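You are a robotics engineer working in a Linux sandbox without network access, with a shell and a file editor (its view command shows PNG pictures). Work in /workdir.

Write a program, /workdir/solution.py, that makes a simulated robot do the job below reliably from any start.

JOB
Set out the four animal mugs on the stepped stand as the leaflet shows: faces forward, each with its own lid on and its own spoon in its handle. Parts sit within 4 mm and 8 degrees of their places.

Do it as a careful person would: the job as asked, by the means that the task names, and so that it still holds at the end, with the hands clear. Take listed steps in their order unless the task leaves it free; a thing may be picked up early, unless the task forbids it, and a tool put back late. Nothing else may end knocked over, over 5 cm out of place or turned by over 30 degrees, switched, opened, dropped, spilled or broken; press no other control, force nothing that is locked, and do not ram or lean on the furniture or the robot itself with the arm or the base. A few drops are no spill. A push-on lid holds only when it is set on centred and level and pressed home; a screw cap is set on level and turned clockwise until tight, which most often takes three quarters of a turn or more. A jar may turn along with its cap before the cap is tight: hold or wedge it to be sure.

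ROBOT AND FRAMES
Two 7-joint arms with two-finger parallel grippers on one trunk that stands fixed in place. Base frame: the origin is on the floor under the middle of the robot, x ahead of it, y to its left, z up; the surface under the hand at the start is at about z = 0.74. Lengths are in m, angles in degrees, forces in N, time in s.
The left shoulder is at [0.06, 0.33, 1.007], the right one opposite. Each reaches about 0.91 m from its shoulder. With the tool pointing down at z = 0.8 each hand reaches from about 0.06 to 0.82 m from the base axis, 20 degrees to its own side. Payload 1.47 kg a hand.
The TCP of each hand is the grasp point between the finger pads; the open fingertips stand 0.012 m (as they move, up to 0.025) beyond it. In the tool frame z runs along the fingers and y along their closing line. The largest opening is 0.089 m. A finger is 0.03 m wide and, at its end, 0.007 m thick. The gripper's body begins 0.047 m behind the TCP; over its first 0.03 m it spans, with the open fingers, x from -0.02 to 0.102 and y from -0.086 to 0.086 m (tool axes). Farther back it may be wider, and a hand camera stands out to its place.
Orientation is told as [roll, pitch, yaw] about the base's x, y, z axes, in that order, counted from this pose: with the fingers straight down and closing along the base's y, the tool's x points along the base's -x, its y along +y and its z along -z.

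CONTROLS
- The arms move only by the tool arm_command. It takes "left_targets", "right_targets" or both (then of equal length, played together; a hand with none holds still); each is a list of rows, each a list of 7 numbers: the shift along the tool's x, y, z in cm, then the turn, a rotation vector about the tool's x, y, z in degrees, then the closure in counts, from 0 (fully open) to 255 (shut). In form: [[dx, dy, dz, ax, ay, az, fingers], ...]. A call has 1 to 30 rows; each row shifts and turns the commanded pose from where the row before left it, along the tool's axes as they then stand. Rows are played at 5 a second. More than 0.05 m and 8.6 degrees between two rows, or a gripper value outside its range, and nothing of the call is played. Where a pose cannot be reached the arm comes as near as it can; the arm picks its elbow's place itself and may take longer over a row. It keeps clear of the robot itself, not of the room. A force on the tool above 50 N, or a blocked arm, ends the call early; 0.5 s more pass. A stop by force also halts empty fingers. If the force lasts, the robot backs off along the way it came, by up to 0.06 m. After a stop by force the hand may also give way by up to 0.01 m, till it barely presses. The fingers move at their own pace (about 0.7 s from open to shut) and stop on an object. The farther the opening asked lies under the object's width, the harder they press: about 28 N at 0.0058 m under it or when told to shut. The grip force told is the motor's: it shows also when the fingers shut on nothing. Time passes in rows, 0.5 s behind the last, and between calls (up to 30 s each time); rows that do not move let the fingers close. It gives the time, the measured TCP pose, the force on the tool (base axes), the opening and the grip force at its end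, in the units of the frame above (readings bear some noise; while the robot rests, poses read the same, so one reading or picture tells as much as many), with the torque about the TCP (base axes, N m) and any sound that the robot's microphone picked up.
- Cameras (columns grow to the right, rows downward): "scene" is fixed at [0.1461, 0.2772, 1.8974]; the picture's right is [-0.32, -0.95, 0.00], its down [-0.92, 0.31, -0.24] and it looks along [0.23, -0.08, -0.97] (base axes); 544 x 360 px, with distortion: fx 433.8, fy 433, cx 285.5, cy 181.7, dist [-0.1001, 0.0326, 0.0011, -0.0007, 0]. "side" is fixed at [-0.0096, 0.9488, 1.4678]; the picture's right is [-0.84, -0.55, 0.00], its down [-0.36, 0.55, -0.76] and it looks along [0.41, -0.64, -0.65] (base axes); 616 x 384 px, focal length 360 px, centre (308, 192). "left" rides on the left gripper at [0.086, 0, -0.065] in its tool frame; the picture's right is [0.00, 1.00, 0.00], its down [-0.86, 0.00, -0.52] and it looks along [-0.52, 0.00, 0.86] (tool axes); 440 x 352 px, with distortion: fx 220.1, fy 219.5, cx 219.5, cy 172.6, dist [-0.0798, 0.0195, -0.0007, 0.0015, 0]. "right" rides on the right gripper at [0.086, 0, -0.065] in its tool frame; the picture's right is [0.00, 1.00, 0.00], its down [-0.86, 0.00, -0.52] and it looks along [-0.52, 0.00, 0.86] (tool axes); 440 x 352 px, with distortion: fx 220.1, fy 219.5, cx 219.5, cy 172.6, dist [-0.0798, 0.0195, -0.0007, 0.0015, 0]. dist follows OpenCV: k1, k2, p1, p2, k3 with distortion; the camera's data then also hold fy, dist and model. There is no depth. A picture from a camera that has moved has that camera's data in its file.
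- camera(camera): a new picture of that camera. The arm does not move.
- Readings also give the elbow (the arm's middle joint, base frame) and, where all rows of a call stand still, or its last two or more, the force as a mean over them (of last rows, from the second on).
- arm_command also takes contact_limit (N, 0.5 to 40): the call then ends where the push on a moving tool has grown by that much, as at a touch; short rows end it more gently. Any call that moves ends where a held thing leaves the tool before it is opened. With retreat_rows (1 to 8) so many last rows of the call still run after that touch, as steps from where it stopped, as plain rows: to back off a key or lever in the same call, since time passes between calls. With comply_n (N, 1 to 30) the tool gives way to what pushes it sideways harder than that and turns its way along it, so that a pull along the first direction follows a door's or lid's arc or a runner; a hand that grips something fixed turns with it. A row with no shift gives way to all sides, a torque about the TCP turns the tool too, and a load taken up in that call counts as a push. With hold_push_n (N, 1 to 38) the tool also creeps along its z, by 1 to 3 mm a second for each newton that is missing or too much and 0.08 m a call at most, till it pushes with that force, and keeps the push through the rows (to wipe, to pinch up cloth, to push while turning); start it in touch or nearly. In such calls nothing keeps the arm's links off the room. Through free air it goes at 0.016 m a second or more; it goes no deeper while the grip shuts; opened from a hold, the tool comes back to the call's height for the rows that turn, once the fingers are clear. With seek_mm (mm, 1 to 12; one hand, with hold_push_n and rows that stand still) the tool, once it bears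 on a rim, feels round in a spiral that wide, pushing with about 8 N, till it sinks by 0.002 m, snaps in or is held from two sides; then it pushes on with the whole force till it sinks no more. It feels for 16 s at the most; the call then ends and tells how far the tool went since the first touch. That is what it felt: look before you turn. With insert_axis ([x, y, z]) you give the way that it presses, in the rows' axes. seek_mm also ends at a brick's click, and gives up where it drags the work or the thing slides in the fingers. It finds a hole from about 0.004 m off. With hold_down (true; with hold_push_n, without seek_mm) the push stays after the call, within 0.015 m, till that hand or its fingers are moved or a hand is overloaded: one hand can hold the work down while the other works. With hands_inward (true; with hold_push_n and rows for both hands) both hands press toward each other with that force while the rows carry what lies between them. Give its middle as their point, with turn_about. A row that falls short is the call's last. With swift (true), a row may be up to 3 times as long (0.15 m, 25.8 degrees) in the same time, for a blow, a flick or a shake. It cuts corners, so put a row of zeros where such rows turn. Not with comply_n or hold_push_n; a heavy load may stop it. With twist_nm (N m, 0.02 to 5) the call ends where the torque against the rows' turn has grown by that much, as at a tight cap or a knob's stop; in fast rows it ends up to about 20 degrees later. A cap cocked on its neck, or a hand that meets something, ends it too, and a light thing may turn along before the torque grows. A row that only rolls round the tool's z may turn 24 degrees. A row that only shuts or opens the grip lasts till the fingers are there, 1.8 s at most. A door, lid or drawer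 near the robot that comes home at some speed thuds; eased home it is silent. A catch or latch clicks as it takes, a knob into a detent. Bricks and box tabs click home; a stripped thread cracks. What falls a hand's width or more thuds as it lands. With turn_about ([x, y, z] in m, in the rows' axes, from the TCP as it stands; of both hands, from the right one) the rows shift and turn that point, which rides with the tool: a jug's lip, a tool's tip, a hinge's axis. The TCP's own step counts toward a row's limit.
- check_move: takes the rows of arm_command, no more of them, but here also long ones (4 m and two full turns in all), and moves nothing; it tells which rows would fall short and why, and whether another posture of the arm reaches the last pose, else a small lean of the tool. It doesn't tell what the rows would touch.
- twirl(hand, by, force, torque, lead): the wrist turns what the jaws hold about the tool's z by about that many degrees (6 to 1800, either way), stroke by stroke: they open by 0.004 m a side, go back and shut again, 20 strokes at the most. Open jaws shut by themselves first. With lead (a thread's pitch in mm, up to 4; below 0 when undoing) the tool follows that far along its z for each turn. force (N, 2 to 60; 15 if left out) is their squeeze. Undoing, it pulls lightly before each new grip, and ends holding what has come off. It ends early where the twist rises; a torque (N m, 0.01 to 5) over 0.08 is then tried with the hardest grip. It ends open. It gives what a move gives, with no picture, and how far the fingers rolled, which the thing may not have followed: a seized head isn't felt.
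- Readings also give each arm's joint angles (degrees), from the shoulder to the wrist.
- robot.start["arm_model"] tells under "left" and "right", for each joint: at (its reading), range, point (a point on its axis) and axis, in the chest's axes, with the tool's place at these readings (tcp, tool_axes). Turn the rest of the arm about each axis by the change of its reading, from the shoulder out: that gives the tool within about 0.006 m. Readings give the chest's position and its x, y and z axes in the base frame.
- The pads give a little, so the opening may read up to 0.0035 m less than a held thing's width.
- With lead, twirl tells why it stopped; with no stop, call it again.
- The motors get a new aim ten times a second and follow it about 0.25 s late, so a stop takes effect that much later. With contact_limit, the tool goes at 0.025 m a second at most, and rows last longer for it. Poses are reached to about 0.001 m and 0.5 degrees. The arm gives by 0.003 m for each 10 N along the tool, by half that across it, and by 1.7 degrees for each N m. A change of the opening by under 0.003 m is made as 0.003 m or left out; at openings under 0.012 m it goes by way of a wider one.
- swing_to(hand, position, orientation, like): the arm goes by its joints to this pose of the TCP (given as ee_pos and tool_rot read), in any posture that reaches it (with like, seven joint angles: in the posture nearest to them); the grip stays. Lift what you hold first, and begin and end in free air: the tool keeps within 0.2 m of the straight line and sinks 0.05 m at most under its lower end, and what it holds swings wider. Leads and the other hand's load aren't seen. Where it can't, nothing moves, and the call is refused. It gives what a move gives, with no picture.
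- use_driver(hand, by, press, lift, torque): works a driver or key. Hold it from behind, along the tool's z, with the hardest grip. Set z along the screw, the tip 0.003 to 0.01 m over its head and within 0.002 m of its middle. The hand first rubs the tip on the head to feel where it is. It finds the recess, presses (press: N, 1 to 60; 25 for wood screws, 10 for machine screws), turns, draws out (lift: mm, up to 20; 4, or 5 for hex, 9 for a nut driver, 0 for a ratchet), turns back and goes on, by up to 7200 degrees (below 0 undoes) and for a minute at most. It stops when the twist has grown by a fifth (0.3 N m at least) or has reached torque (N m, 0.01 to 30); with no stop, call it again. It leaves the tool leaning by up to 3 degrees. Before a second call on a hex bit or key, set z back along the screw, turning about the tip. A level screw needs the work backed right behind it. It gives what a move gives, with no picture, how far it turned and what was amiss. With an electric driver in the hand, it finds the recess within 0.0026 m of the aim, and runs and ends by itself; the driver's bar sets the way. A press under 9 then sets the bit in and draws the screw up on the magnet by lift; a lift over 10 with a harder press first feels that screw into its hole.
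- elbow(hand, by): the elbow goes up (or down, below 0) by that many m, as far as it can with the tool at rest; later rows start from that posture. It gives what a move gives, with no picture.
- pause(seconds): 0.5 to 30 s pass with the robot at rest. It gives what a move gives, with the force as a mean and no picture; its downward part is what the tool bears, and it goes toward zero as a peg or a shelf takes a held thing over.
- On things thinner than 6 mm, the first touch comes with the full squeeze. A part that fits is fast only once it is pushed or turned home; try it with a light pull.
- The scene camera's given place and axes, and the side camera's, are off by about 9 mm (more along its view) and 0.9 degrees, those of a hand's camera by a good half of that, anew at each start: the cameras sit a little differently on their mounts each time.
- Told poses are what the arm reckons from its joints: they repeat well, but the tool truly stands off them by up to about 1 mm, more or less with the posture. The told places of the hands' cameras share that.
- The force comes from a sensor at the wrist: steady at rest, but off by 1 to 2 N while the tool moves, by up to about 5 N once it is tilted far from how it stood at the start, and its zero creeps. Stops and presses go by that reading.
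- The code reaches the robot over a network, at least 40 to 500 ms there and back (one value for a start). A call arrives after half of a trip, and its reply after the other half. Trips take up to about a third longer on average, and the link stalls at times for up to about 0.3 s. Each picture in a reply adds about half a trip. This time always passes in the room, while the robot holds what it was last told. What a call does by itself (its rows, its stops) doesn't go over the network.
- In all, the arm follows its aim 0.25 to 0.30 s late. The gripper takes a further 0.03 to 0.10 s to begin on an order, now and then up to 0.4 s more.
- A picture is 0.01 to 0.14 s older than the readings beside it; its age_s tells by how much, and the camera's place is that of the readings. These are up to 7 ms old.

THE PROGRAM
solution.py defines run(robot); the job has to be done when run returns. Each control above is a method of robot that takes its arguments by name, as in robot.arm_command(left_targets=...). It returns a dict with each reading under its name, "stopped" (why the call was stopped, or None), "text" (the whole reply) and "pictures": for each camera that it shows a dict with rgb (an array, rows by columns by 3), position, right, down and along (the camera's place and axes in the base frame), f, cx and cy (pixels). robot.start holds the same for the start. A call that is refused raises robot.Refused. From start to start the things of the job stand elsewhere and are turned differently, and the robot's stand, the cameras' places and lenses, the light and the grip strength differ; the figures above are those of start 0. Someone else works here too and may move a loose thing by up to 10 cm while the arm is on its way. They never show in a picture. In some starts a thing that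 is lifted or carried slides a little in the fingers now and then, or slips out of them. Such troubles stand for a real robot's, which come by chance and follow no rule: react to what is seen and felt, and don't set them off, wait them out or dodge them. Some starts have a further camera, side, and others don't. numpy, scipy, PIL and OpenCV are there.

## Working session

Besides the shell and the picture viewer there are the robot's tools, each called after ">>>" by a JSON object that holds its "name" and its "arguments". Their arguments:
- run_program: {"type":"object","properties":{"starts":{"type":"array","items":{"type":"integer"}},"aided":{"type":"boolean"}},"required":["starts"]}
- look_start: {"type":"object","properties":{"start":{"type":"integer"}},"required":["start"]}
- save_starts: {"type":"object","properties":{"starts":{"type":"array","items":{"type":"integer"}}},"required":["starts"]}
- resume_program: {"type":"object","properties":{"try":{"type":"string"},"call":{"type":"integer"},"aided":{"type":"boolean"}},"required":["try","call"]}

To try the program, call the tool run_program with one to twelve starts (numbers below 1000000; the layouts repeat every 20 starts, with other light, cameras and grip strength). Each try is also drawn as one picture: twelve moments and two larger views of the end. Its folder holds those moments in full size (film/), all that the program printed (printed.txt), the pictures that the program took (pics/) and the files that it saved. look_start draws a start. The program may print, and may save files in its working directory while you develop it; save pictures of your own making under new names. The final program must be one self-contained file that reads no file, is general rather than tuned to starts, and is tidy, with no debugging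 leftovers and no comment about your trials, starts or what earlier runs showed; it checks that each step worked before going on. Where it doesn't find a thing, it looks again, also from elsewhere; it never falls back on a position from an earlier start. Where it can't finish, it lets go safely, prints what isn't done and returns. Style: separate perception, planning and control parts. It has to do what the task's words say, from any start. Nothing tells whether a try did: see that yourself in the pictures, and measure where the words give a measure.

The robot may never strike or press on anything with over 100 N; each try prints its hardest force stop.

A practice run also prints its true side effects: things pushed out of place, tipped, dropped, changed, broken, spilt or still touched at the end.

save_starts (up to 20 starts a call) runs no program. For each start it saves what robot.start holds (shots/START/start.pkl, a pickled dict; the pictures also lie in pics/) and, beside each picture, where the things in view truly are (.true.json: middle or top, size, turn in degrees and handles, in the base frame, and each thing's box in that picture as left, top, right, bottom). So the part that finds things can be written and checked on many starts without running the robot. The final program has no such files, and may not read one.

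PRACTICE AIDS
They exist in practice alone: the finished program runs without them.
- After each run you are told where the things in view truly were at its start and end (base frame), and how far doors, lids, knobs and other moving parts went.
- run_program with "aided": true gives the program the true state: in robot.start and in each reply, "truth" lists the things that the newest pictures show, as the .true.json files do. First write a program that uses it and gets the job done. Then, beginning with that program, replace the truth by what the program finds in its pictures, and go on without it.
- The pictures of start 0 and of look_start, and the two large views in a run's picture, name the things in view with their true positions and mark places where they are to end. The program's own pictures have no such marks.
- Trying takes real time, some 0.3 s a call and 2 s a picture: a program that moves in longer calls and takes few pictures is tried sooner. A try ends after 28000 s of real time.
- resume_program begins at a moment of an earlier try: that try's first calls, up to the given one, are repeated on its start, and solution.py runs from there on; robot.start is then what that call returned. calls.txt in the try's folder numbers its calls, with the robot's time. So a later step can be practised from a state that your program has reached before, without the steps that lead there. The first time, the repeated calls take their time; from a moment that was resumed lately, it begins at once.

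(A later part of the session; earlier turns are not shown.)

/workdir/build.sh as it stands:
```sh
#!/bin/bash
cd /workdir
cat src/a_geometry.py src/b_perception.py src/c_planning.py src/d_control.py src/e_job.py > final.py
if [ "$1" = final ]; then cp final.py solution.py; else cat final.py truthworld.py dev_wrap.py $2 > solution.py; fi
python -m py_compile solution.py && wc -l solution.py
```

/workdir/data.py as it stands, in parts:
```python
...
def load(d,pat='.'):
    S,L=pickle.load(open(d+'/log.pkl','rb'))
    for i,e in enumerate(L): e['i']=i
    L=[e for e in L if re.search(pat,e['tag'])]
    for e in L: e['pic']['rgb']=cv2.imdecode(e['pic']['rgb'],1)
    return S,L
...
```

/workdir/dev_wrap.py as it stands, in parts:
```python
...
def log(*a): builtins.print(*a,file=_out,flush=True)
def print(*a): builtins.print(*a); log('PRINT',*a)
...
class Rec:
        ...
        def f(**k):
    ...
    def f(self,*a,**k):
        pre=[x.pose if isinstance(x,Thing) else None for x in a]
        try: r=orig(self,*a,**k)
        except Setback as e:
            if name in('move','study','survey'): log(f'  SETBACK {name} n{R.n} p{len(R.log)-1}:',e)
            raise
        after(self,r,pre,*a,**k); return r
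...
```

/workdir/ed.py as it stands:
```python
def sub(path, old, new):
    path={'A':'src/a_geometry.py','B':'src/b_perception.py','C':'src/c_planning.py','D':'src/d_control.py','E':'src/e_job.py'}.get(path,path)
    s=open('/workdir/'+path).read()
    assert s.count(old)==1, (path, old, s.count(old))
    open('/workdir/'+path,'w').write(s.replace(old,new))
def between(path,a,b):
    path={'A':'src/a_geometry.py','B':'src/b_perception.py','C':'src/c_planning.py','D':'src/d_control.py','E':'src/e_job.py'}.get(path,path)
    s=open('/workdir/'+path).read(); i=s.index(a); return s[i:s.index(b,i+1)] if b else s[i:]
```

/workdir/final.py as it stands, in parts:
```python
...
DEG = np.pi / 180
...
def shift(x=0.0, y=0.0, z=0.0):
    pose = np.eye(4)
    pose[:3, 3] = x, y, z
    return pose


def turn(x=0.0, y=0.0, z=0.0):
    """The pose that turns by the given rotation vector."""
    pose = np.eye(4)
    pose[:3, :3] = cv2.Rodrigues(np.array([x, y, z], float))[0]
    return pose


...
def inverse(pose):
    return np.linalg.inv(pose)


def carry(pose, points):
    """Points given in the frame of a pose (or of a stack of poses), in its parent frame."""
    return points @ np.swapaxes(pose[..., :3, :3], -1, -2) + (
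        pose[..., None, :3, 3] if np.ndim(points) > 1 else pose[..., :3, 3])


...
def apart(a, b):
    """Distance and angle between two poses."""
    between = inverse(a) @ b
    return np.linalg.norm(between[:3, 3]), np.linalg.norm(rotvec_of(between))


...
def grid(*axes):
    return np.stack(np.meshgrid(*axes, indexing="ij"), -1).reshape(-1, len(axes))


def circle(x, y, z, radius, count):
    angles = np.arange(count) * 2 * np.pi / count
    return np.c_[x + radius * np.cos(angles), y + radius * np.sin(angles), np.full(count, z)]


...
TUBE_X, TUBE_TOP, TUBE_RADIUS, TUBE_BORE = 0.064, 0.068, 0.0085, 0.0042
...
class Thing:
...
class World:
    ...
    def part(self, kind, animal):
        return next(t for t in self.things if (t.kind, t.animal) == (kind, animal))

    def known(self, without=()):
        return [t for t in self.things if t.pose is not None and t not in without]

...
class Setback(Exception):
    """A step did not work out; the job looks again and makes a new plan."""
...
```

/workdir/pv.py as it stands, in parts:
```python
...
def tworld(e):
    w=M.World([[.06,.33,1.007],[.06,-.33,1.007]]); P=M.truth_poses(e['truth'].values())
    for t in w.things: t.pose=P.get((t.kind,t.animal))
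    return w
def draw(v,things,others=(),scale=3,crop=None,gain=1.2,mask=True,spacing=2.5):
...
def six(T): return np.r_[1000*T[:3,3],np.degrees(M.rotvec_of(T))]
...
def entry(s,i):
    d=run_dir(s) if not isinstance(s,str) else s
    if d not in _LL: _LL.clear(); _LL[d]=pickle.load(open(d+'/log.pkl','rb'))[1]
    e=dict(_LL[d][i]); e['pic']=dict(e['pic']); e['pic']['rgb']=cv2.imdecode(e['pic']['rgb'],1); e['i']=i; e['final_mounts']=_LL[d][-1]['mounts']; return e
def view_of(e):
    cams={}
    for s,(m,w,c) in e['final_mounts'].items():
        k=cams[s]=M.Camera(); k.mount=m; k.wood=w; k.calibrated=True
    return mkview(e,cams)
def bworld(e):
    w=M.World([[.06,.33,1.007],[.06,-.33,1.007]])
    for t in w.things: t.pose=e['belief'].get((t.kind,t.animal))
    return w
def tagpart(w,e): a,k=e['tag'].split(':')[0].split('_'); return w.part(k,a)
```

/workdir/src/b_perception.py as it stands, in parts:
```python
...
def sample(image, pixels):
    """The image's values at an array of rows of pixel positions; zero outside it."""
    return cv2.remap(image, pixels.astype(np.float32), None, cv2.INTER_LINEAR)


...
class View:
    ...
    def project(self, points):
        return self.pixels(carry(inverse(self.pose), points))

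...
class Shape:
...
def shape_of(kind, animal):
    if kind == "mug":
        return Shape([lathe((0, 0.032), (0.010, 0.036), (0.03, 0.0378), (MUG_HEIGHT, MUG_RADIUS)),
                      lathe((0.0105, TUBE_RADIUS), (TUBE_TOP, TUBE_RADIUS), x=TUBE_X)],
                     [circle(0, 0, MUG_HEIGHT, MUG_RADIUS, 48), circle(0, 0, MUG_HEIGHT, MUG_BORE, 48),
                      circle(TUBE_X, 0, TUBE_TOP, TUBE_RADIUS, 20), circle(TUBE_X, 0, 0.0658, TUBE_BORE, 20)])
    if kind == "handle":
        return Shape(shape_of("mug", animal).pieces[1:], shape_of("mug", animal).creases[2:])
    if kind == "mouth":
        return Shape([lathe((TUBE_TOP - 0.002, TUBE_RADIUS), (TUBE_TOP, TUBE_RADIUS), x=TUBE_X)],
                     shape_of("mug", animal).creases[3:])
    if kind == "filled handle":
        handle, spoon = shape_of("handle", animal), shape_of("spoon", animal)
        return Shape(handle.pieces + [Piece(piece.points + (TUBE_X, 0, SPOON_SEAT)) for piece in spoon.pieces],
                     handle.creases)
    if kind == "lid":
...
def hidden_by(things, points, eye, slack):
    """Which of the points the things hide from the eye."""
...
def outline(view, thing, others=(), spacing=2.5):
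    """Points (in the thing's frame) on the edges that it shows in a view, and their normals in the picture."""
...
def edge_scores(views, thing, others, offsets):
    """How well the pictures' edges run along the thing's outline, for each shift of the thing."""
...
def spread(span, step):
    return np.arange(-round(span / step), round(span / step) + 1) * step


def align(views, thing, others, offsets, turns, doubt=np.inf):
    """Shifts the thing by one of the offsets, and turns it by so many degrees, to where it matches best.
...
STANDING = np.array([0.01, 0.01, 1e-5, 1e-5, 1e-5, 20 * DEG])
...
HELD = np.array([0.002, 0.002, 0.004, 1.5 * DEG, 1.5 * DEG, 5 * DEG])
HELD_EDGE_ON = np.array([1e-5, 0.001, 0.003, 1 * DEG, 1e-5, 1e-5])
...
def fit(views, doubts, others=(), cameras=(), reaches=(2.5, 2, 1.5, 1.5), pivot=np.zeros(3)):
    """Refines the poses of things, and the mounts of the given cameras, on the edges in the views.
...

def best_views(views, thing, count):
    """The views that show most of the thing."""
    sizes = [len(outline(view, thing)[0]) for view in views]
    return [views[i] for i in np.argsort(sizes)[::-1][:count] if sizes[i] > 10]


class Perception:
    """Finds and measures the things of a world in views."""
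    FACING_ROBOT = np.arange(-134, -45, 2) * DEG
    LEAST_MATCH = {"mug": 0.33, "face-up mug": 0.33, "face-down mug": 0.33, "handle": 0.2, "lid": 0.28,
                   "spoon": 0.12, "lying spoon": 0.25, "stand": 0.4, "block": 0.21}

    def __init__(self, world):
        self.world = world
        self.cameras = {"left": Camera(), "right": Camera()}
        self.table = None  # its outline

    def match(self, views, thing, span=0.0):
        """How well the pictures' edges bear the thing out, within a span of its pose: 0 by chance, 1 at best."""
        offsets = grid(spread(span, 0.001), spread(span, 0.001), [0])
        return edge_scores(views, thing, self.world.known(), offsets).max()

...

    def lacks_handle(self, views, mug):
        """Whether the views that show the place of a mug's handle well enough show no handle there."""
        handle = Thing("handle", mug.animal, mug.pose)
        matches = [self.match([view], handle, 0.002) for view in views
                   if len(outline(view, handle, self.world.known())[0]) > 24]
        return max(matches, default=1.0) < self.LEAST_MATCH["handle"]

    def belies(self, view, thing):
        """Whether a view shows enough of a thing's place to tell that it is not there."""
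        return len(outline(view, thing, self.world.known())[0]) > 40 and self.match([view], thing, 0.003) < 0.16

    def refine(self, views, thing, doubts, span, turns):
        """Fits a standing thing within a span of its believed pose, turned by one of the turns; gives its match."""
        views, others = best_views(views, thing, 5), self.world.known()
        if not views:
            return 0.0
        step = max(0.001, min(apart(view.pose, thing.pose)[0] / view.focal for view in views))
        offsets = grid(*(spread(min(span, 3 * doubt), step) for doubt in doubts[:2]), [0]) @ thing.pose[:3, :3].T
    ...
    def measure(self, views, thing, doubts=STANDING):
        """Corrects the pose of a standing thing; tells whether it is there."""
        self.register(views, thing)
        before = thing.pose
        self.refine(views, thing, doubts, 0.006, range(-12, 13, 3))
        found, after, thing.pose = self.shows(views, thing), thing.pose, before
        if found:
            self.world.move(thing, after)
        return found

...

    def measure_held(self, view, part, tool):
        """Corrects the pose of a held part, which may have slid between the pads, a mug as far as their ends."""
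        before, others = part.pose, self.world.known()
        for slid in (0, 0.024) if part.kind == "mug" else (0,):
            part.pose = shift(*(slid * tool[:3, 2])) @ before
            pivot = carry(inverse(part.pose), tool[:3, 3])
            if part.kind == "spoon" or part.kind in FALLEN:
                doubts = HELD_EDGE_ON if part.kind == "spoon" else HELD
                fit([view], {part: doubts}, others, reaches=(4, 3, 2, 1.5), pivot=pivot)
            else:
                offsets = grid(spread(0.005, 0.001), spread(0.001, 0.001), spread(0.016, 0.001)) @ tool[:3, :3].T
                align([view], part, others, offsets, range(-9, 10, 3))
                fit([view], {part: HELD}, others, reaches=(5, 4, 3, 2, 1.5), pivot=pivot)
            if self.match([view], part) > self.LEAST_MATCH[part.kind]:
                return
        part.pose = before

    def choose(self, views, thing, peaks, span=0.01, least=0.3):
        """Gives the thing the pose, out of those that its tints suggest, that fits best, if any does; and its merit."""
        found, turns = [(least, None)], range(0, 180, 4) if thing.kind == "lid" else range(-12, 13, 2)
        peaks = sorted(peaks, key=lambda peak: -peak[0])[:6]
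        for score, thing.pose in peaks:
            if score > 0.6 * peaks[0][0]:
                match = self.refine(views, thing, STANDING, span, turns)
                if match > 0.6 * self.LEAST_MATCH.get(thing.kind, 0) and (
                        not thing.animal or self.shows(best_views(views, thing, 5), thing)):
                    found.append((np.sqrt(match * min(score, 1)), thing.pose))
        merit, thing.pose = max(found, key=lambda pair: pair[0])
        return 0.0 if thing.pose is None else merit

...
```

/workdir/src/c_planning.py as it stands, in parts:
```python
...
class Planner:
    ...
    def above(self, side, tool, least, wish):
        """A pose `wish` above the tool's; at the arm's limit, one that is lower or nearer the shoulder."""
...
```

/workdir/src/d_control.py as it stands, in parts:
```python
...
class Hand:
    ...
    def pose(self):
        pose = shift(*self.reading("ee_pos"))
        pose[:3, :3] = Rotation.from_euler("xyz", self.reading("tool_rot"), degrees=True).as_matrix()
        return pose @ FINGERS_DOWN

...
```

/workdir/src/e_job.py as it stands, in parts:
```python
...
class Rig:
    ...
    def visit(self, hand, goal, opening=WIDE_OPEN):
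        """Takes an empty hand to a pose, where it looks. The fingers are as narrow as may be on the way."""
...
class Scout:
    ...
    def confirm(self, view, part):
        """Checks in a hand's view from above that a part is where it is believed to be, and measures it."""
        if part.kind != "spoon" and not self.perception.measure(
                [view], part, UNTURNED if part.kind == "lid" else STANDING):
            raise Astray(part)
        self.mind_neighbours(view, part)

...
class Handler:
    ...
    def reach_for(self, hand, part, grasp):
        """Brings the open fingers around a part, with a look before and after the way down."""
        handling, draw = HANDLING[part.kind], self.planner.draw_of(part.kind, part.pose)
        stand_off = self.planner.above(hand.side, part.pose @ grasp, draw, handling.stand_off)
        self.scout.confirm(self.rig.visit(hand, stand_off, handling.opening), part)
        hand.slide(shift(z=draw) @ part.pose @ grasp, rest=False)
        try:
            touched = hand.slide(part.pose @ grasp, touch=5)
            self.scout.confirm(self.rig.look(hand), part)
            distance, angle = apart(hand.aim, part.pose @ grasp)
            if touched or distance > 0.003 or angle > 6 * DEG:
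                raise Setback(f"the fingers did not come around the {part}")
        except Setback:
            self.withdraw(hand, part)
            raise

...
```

```bash
cd /workdir; python - <<'EOF'
from ed import *
sub('B','''    if kind == "handle":
        return Shape(''','''    if kind == "body":
        return Shape(shape_of("mug", animal).pieces[:1])
    if kind == "handle":
        return Shape(''')
sub('B','''def best_views(views, thing, count):''','''def handle_merit(views, mug, others, angle=0.0, span=0.001):
    """How well edges and tint bear out a handle at an angle from the believed one; None if that is out of sight."""
    handle = Thing("handle", mug.animal, mug.pose @ turn(z=angle))
    others = [t for t in others if t is not mug] + [Thing("body", mug.animal, mug.pose)]
    views = [view for view in views if len(outline(view, handle, others)[0]) > 30]
    rim, own, seen = carry(handle.pose, circle(TUBE_X, 0, TUBE_TOP, (TUBE_RADIUS + TUBE_BORE) / 2, 12)), 0, 4
    for view in views:
        pixels = view.project(rim)[None]
        weights = sample(view.legible, pixels)[0] * ~hidden_by(others, rim, view.pose[:3, 3], 0)
        own, seen = own + weights @ sample(view.tints[mug.animal], pixels)[0], seen + weights.sum()
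    offsets = grid(spread(span, 0.001), spread(span, 0.001), [0])
    return edge_scores(views, handle, others, offsets).max() + 0.3 * own / seen if views else None


def best_views(views, thing, count):''')
EOF
cat > t_hc.py <<'EOF'
from pv import *
import sys
out=[]
for d in sorted(glob.glob('runs/028*')+glob.glob('runs/027*'))[int(sys.argv[1])::2]:
    n=len(pickle.load(open(d+'/log.pkl','rb'))[1])
    for i in range(0,n-1):
        e=entry(d,i); tag=e['tag']
        w=bworld(entry(d,max(i+1,18))); tw=tworld(e)
        if ':' in tag: animals=[tagpart(w,e).animal]
        else: animals=M.ANIMALS
        v=None
        for an in animals:
            mug=w.part('mug',an); tm=tw.part('mug',an)
            if mug.pose is None or tm.pose is None or M.apart(mug.pose,tm.pose)[0]>.005 or M.apart(mug.pose,tm.pose)[1]>.06: continue
            if ':' in tag and '_mug:' not in tag and not('verify' in tag or 'watch' in tag): continue
            v=v or view_of(e); P=M.Perception(w); row=[]; keep=mug.pose
            for a in (0,12,20,-20,40,90):
                mug.pose=keep@M.turn(z=a*M.DEG)
                h=M.Thing('handle',mug.animal,mug.pose)
                old=P.match([v],h,0.002) if len(M.outline(v,h,w.known())[0])>24 else None
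                row.append((old,M.handle_merit([v],mug,w.known(),span=0.002)))
            mug.pose=keep
            out.append((d,i,tag.split('_',1)[-1] if ':' in tag else tag,an,np.array(row,float)))
pickle.dump(out,open(f'hc{sys.argv[1]}.pkl','wb'))
EOF
export OMP_NUM_THREADS=1 OPENBLAS_NUM_THREADS=1; (python t_hc.py 0 > s1.txt 2>&1 &  python t_hc.py 1 > s2.txt 2>&1; wait); tail -n 3 s1.txt s2.txt
cat > t_x.py <<'EOF'
import pickle,numpy as np,collections
D=pickle.load(open('hc0.pkl','rb'))+pickle.load(open('hc1.pkl','rb'))
G=collections.defaultdict(list)
for d,i,tag,an,r in D: G[tag].append(r)
for k,g in sorted(G.items()):
    g=np.array(g)
    if len(g)<8: continue
    for j,name in enumerate(('old','new')):
        t=g[:,0,j]; t=t[np.isfinite(t)]; f=g[:,2:,j].ravel(); f=f[np.isfinite(f)]
        if len(t) and len(f): print(f'{k:40s}',name,len(g),len(t),'true',np.percentile(t,[0,1,5,50]).round(2),'false',np.percentile(f,[50,95,99,100]).round(2))
EOF
python t_x.py
```

```text
==> s1.txt <==

==> s2.txt <==
lid:move/set_down/watch                  old 192 144 true [0.27 0.28 0.3  0.39] false [0.04 0.13 0.18 0.29]
lid:move/set_down/watch                  new 192 163 true [0.14 0.22 0.33 0.7 ] false [0.05 0.17 0.22 0.26]
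lid:move/verify                          new 96 96 true [0.48 0.48 0.5  0.57] false [0.04 0.14 0.19 0.24]
mug:find_again                           new 9 9 true [0.46 0.47 0.49 0.59] false [0.04 0.14 0.23 0.26]
mug:move/reach_for                       old 113 112 true [0.13 0.27 0.35 0.48] false [0.03 0.1  0.14 0.24]
mug:move/reach_for                       new 113 113 true [0.32 0.41 0.54 0.78] false [0.04 0.14 0.19 0.3 ]
mug:move/set_down/watch                  old 112 108 true [0.2  0.21 0.34 0.51] false [0.07 0.21 0.26 0.34]
mug:move/set_down/watch                  new 112 108 true [0.42 0.5  0.59 0.76] false [0.08 0.21 0.29 0.34]
mug:move/verify                          old 105 99 true [0.23 0.26 0.28 0.39] false [0.04 0.13 0.16 0.18]
mug:move/verify                          new 105 103 true [0.48 0.51 0.59 0.72] false [0.05 0.16 0.21 0.3 ]
review                                   new 115 108 true [0.18 0.21 0.29 0.47] false [0.08 0.2  0.23 0.24]
spoon:move/set_down/watch                old 196 10 true [0.19 0.19 0.19 0.23] false [0.04 0.13 0.19 0.23]
spoon:move/set_down/watch                new 196 195 true [0.38 0.4  0.44 0.58] false [0.02 0.15 0.24 0.31]
spoon:move/verify                        new 96 96 true [0.36 0.4  0.46 0.57] false [0.01 0.14 0.18 0.21]
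spoon:move/verify/study_spoon            new 96 96 true [0.34 0.38 0.41 0.52] false [0.11 0.28 0.32 0.32]
survey                                   new 760 179 true [0.31 0.32 0.34 0.53] false [0.09 0.28 0.34 0.45]
survey/overlook                          new 950 276 true [0.18 0.25 0.34 0.47] false [0.08 0.27 0.36 0.4 ]
```

```bash
cd /workdir; python - <<'EOF'
from ed import *
sub('B',between('B','    def lacks_handle(','    def belies('),'''    def lacks_handle(self, views, mug):
        """Whether the views that show the place of a mug's handle well enough show no handle there."""
        merits = [handle_merit([view], mug, self.world.known(), span=0.002) for view in views]
        return max((merit for merit in merits if merit is not None), default=1.0) < self.LEAST_MATCH["handle"]

    def turn_to_handle(self, views, mug):
        """Turns a mug about its axis if its handle clearly shows at another side; tells whether it did."""
        others, angles = self.world.known(), np.arange(3, 360, 3) * DEG
        least = 0.2 + max(handle_merit(views, mug, others) or 0, 0.15)
        if least > 0.75:
            return False
        merits = [handle_merit(views, mug, others, angle) or 0 for angle in angles]
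        if max(merits) > least:
            mug.pose = mug.pose @ turn(z=angles[np.argmax(merits)])
        return max(merits) > least

''')
sub('B','"handle": 0.2,','"handle": 0.22,')
sub('B','''        self.refine(views, thing, doubts, 0.006, range(-12, 13, 3))
''','''        self.refine(views, thing, doubts, 0.006, range(-12, 13, 3))
        if thing.kind == "mug" and doubts is STANDING and self.turn_to_handle(best_views(views, thing, 3), thing):
            self.refine(views, thing, doubts, 0.003, range(-3, 4))
''')
sub('B',between('B','    def measure_held(','    def choose('), '''    def fit_held(self, view, part, tool):
        others, pivot = self.world.known(), carry(inverse(part.pose), tool[:3, 3])
        if part.kind in ("mug", "lid"):
            offsets = grid(spread(0.005, 0.001), spread(0.001, 0.001), spread(0.016, 0.001)) @ tool[:3, :3].T
            align([view], part, others, offsets, range(-9, 10, 3))
            fit([view], {part: HELD}, others, reaches=(5, 4, 3, 2, 1.5), pivot=pivot)
        else:
            doubts = HELD_EDGE_ON if part.kind == "spoon" else HELD
            fit([view], {part: doubts}, others, reaches=(4, 3, 2, 1.5), pivot=pivot)

    def measure_held(self, view, part, tool):
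        """Corrects the pose of a held part, which may have slid between the pads, a mug as far as their ends."""
        found = [(self.LEAST_MATCH[part.kind], part.pose)]
        for slid in (0, 0.024) if part.kind == "mug" else (0,):
            part.pose = shift(*(slid * tool[:3, 2])) @ found[0][1]
            self.fit_held(view, part, tool)
            if part.kind == "mug" and self.turn_to_handle([view], part):
                self.fit_held(view, part, tool)
            found.append((self.match([view], part), part.pose))
            if found[-1][0] > 0.48:
                break
        part.pose = max(found, key=lambda pair: pair[0])[1]

''')
sub('E','''        stand_off = self.planner.above(hand.side, part.pose @ grasp, draw, handling.stand_off)
        self.scout.confirm(self.rig.visit(hand, stand_off, handling.opening), part)
''','''        planned = part.pose @ grasp
        stand_off = self.planner.above(hand.side, planned, draw, handling.stand_off)
        self.scout.confirm(self.rig.visit(hand, stand_off, handling.opening), part)
        if apart(planned, part.pose @ grasp)[1] > 15 * DEG:
            raise Setback(f"the {part} has turned")
''')
EOF
cat > t_x.py <<'EOF'
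from pv import *
ims=[]
def truepose(e,name):
    return [t for t in e['truth'].values() if t['name']==name][0]
for s,i,an in ((344,25,'bunny'),(365,35,'fox'),(365,36,'fox'),(365,37,'fox'),(365,38,'fox'),(365,41,'fox'),(365,42,'fox'),(365,110,'fox'),(365,111,'fox'),(369,24,'bunny')):
    e=entry(s,i); v=view_of(e); w=bworld(e); tw=tworld(e); part=w.part('mug',an); P=M.Perception(w); t0=time.time()
    if 'watch' in e['tag']: r=P.measure_held(v,part,v.tool)
    else: r=P.measure([v],part)
    print(s,i,e['tag'],r,round(time.time()-t0,1),P.match([v],part).round(2),six(M.inverse(tw.part('mug',an).pose)@part.pose).round(1))
    ims.append(draw(v,[part],w.known(),scale=2,crop=(part.pose[:3,3]+[0,0,.04],130)))
cv2.imwrite('v/x.png',np.vstack([np.hstack(ims[:3]),np.hstack(ims[3:6])]))
EOF
export OMP_NUM_THREADS=1 OPENBLAS_NUM_THREADS=1; python t_x.py
```

```text
344 25 bunny_mug:move/set_down/watch None 1.4 0.5 [ 0.6 -0.1  0.7 -0.  -0.6  0.4]
365 35 fox_mug:move/set_down/watch None 1.9 0.34 [-5.   2.1  2.2 -0.8 -1.1 18.4]
365 36 fox_mug:move/set_down/watch None 1.3 0.71 [-2.6  1.4  6.9  2.3  4.6  0.3]
365 37 fox_mug:move/set_down/watch None 1.3 0.72 [-0.9  2.   4.5  3.7  1.1 -0. ]
365 38 fox_mug:move/verify True 0.9 0.69 [-0.4 -0.4  0.  -0.  -0.  -0.3]
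365 41 fox_mug:find_again True 0.7 0.53 [ 0.1  0.3  0.  -0.  -0.  -2.1]
365 42 fox_mug:move/reach_for True 0.8 0.65 [ 0.2 -0.1  0.  -0.  -0.  -0.3]
365 110 fox_mug:move/reach_for True 1.0 0.69 [-0.4 -0.1  0.  -0.  -0.  -0.2]
365 111 fox_mug:move/reach_for True 1.0 0.69 [-0.4  0.   0.  -0.  -0.   1.1]
369 24 bunny_mug:move/reach_for True 0.7 0.54 [-3.3  0.5  0.  -0.   0.   0.5]
```

View /workdir/v/x.png

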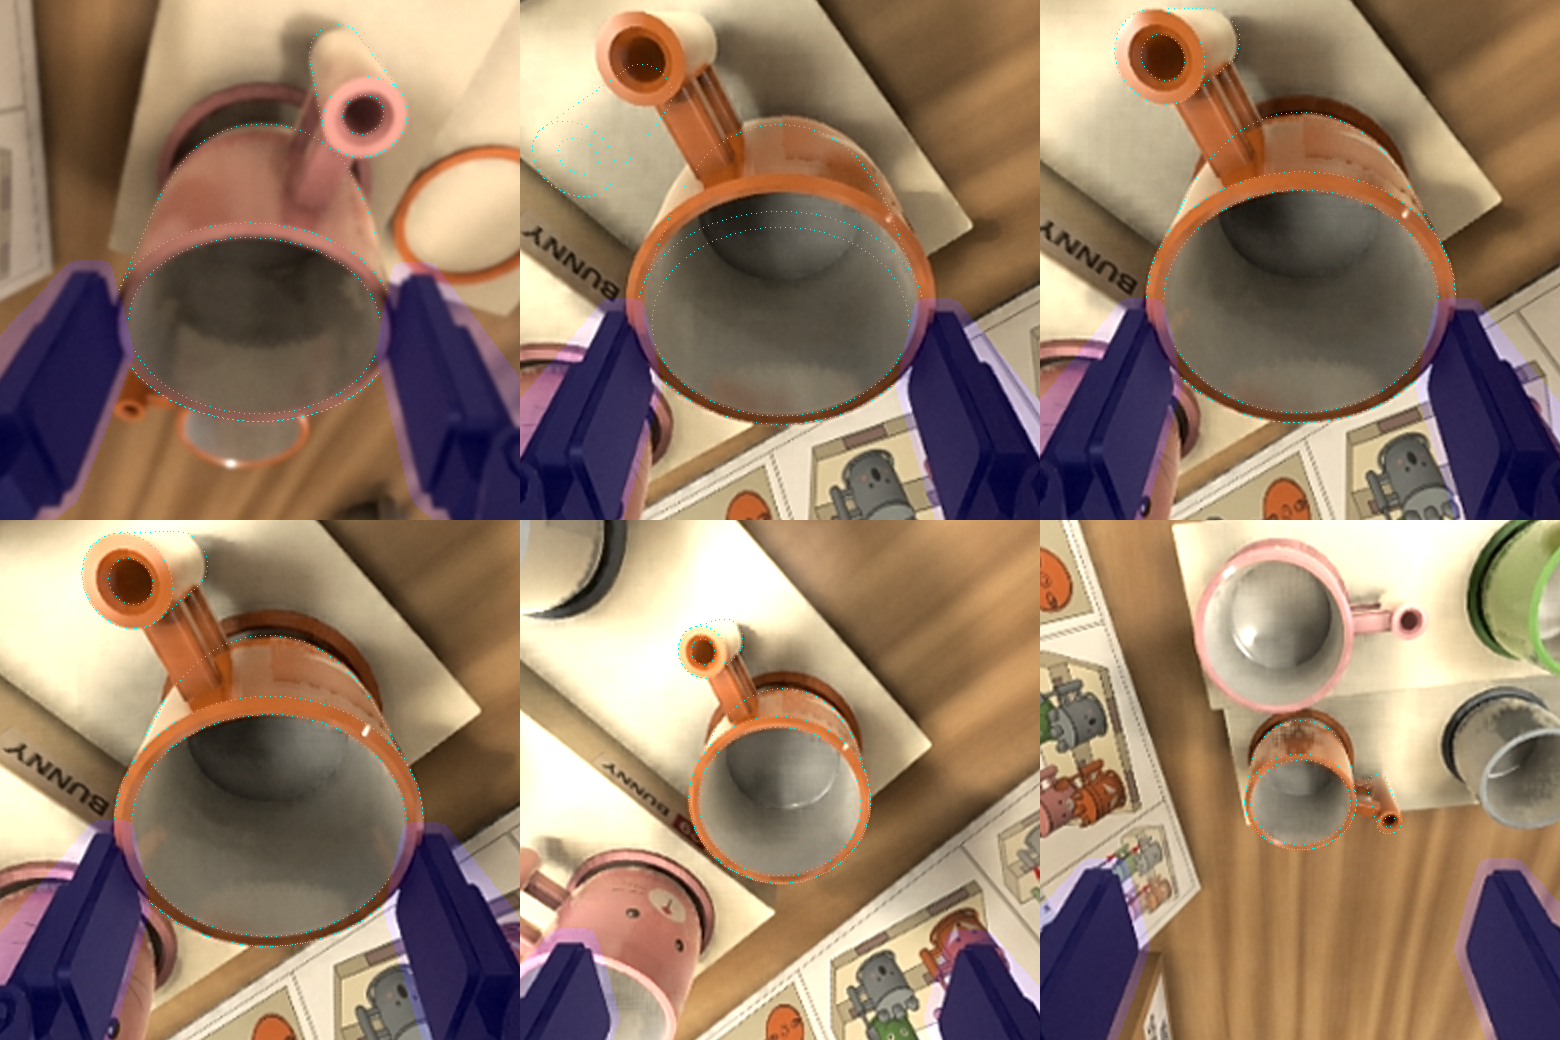

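```bash
cd /workdir; python - <<'EOF'
from ed import *
sub('B','''    def fit_held(self, view, part, tool):
''','''    def fit_held(self, view, part, tool, span=0.005):
        """Fits a held part around its believed pose; a mug or a lid is sought up to a span across the pads."""
''')
sub('B','offsets = grid(spread(0.005, 0.001), spread(0.001, 0.001), spread(0.016','offsets = grid(spread(span, 0.001), spread(0.001, 0.001), spread(0.016')
sub('B','''        for slid in (0, 0.024) if part.kind == "mug" else (0,):
            part.pose = shift(*(slid * tool[:3, 2])) @ found[0][1]
            self.fit_held(view, part, tool)
''','''        for slid, span in ((0, 0.005), (0.017, 0.015))[:2 if part.kind == "mug" else 1]:
            part.pose = shift(*(slid * tool[:3, 2])) @ found[0][1]
            self.fit_held(view, part, tool, span)
''')
EOF
export OMP_NUM_THREADS=1 OPENBLAS_NUM_THREADS=1; python t_x.py
```

```text
344 25 bunny_mug:move/set_down/watch None 1.7 0.5 [ 0.6 -0.1  0.7 -0.  -0.6  0.4]
365 35 fox_mug:move/set_down/watch None 2.5 0.71 [-2.3  1.2  5.9  1.8  3.2  0.3]
365 36 fox_mug:move/set_down/watch None 1.3 0.71 [-2.6  1.4  6.9  2.3  4.6  0.3]
365 37 fox_mug:move/set_down/watch None 1.4 0.72 [-0.9  2.   4.5  3.7  1.1 -0. ]
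365 38 fox_mug:move/verify True 0.8 0.69 [-0.4 -0.4  0.  -0.  -0.  -0.3]
365 41 fox_mug:find_again True 0.7 0.53 [ 0.1  0.3  0.  -0.  -0.  -2.1]
365 42 fox_mug:move/reach_for True 0.8 0.65 [ 0.2 -0.1  0.  -0.  -0.  -0.3]
365 110 fox_mug:move/reach_for True 0.9 0.69 [-0.4 -0.1  0.  -0.  -0.  -0.2]
365 111 fox_mug:move/reach_for True 1.0 0.69 [-0.4  0.   0.  -0.  -0.   1.1]
369 24 bunny_mug:move/reach_for True 0.6 0.54 [-3.3  0.5  0.  -0.   0.   0.5]
```

```bash
cd /workdir; ./build.sh; awk 'length>120{print FILENAME": "FNR}' src/*.py
```

```text
2152 solution.py
```

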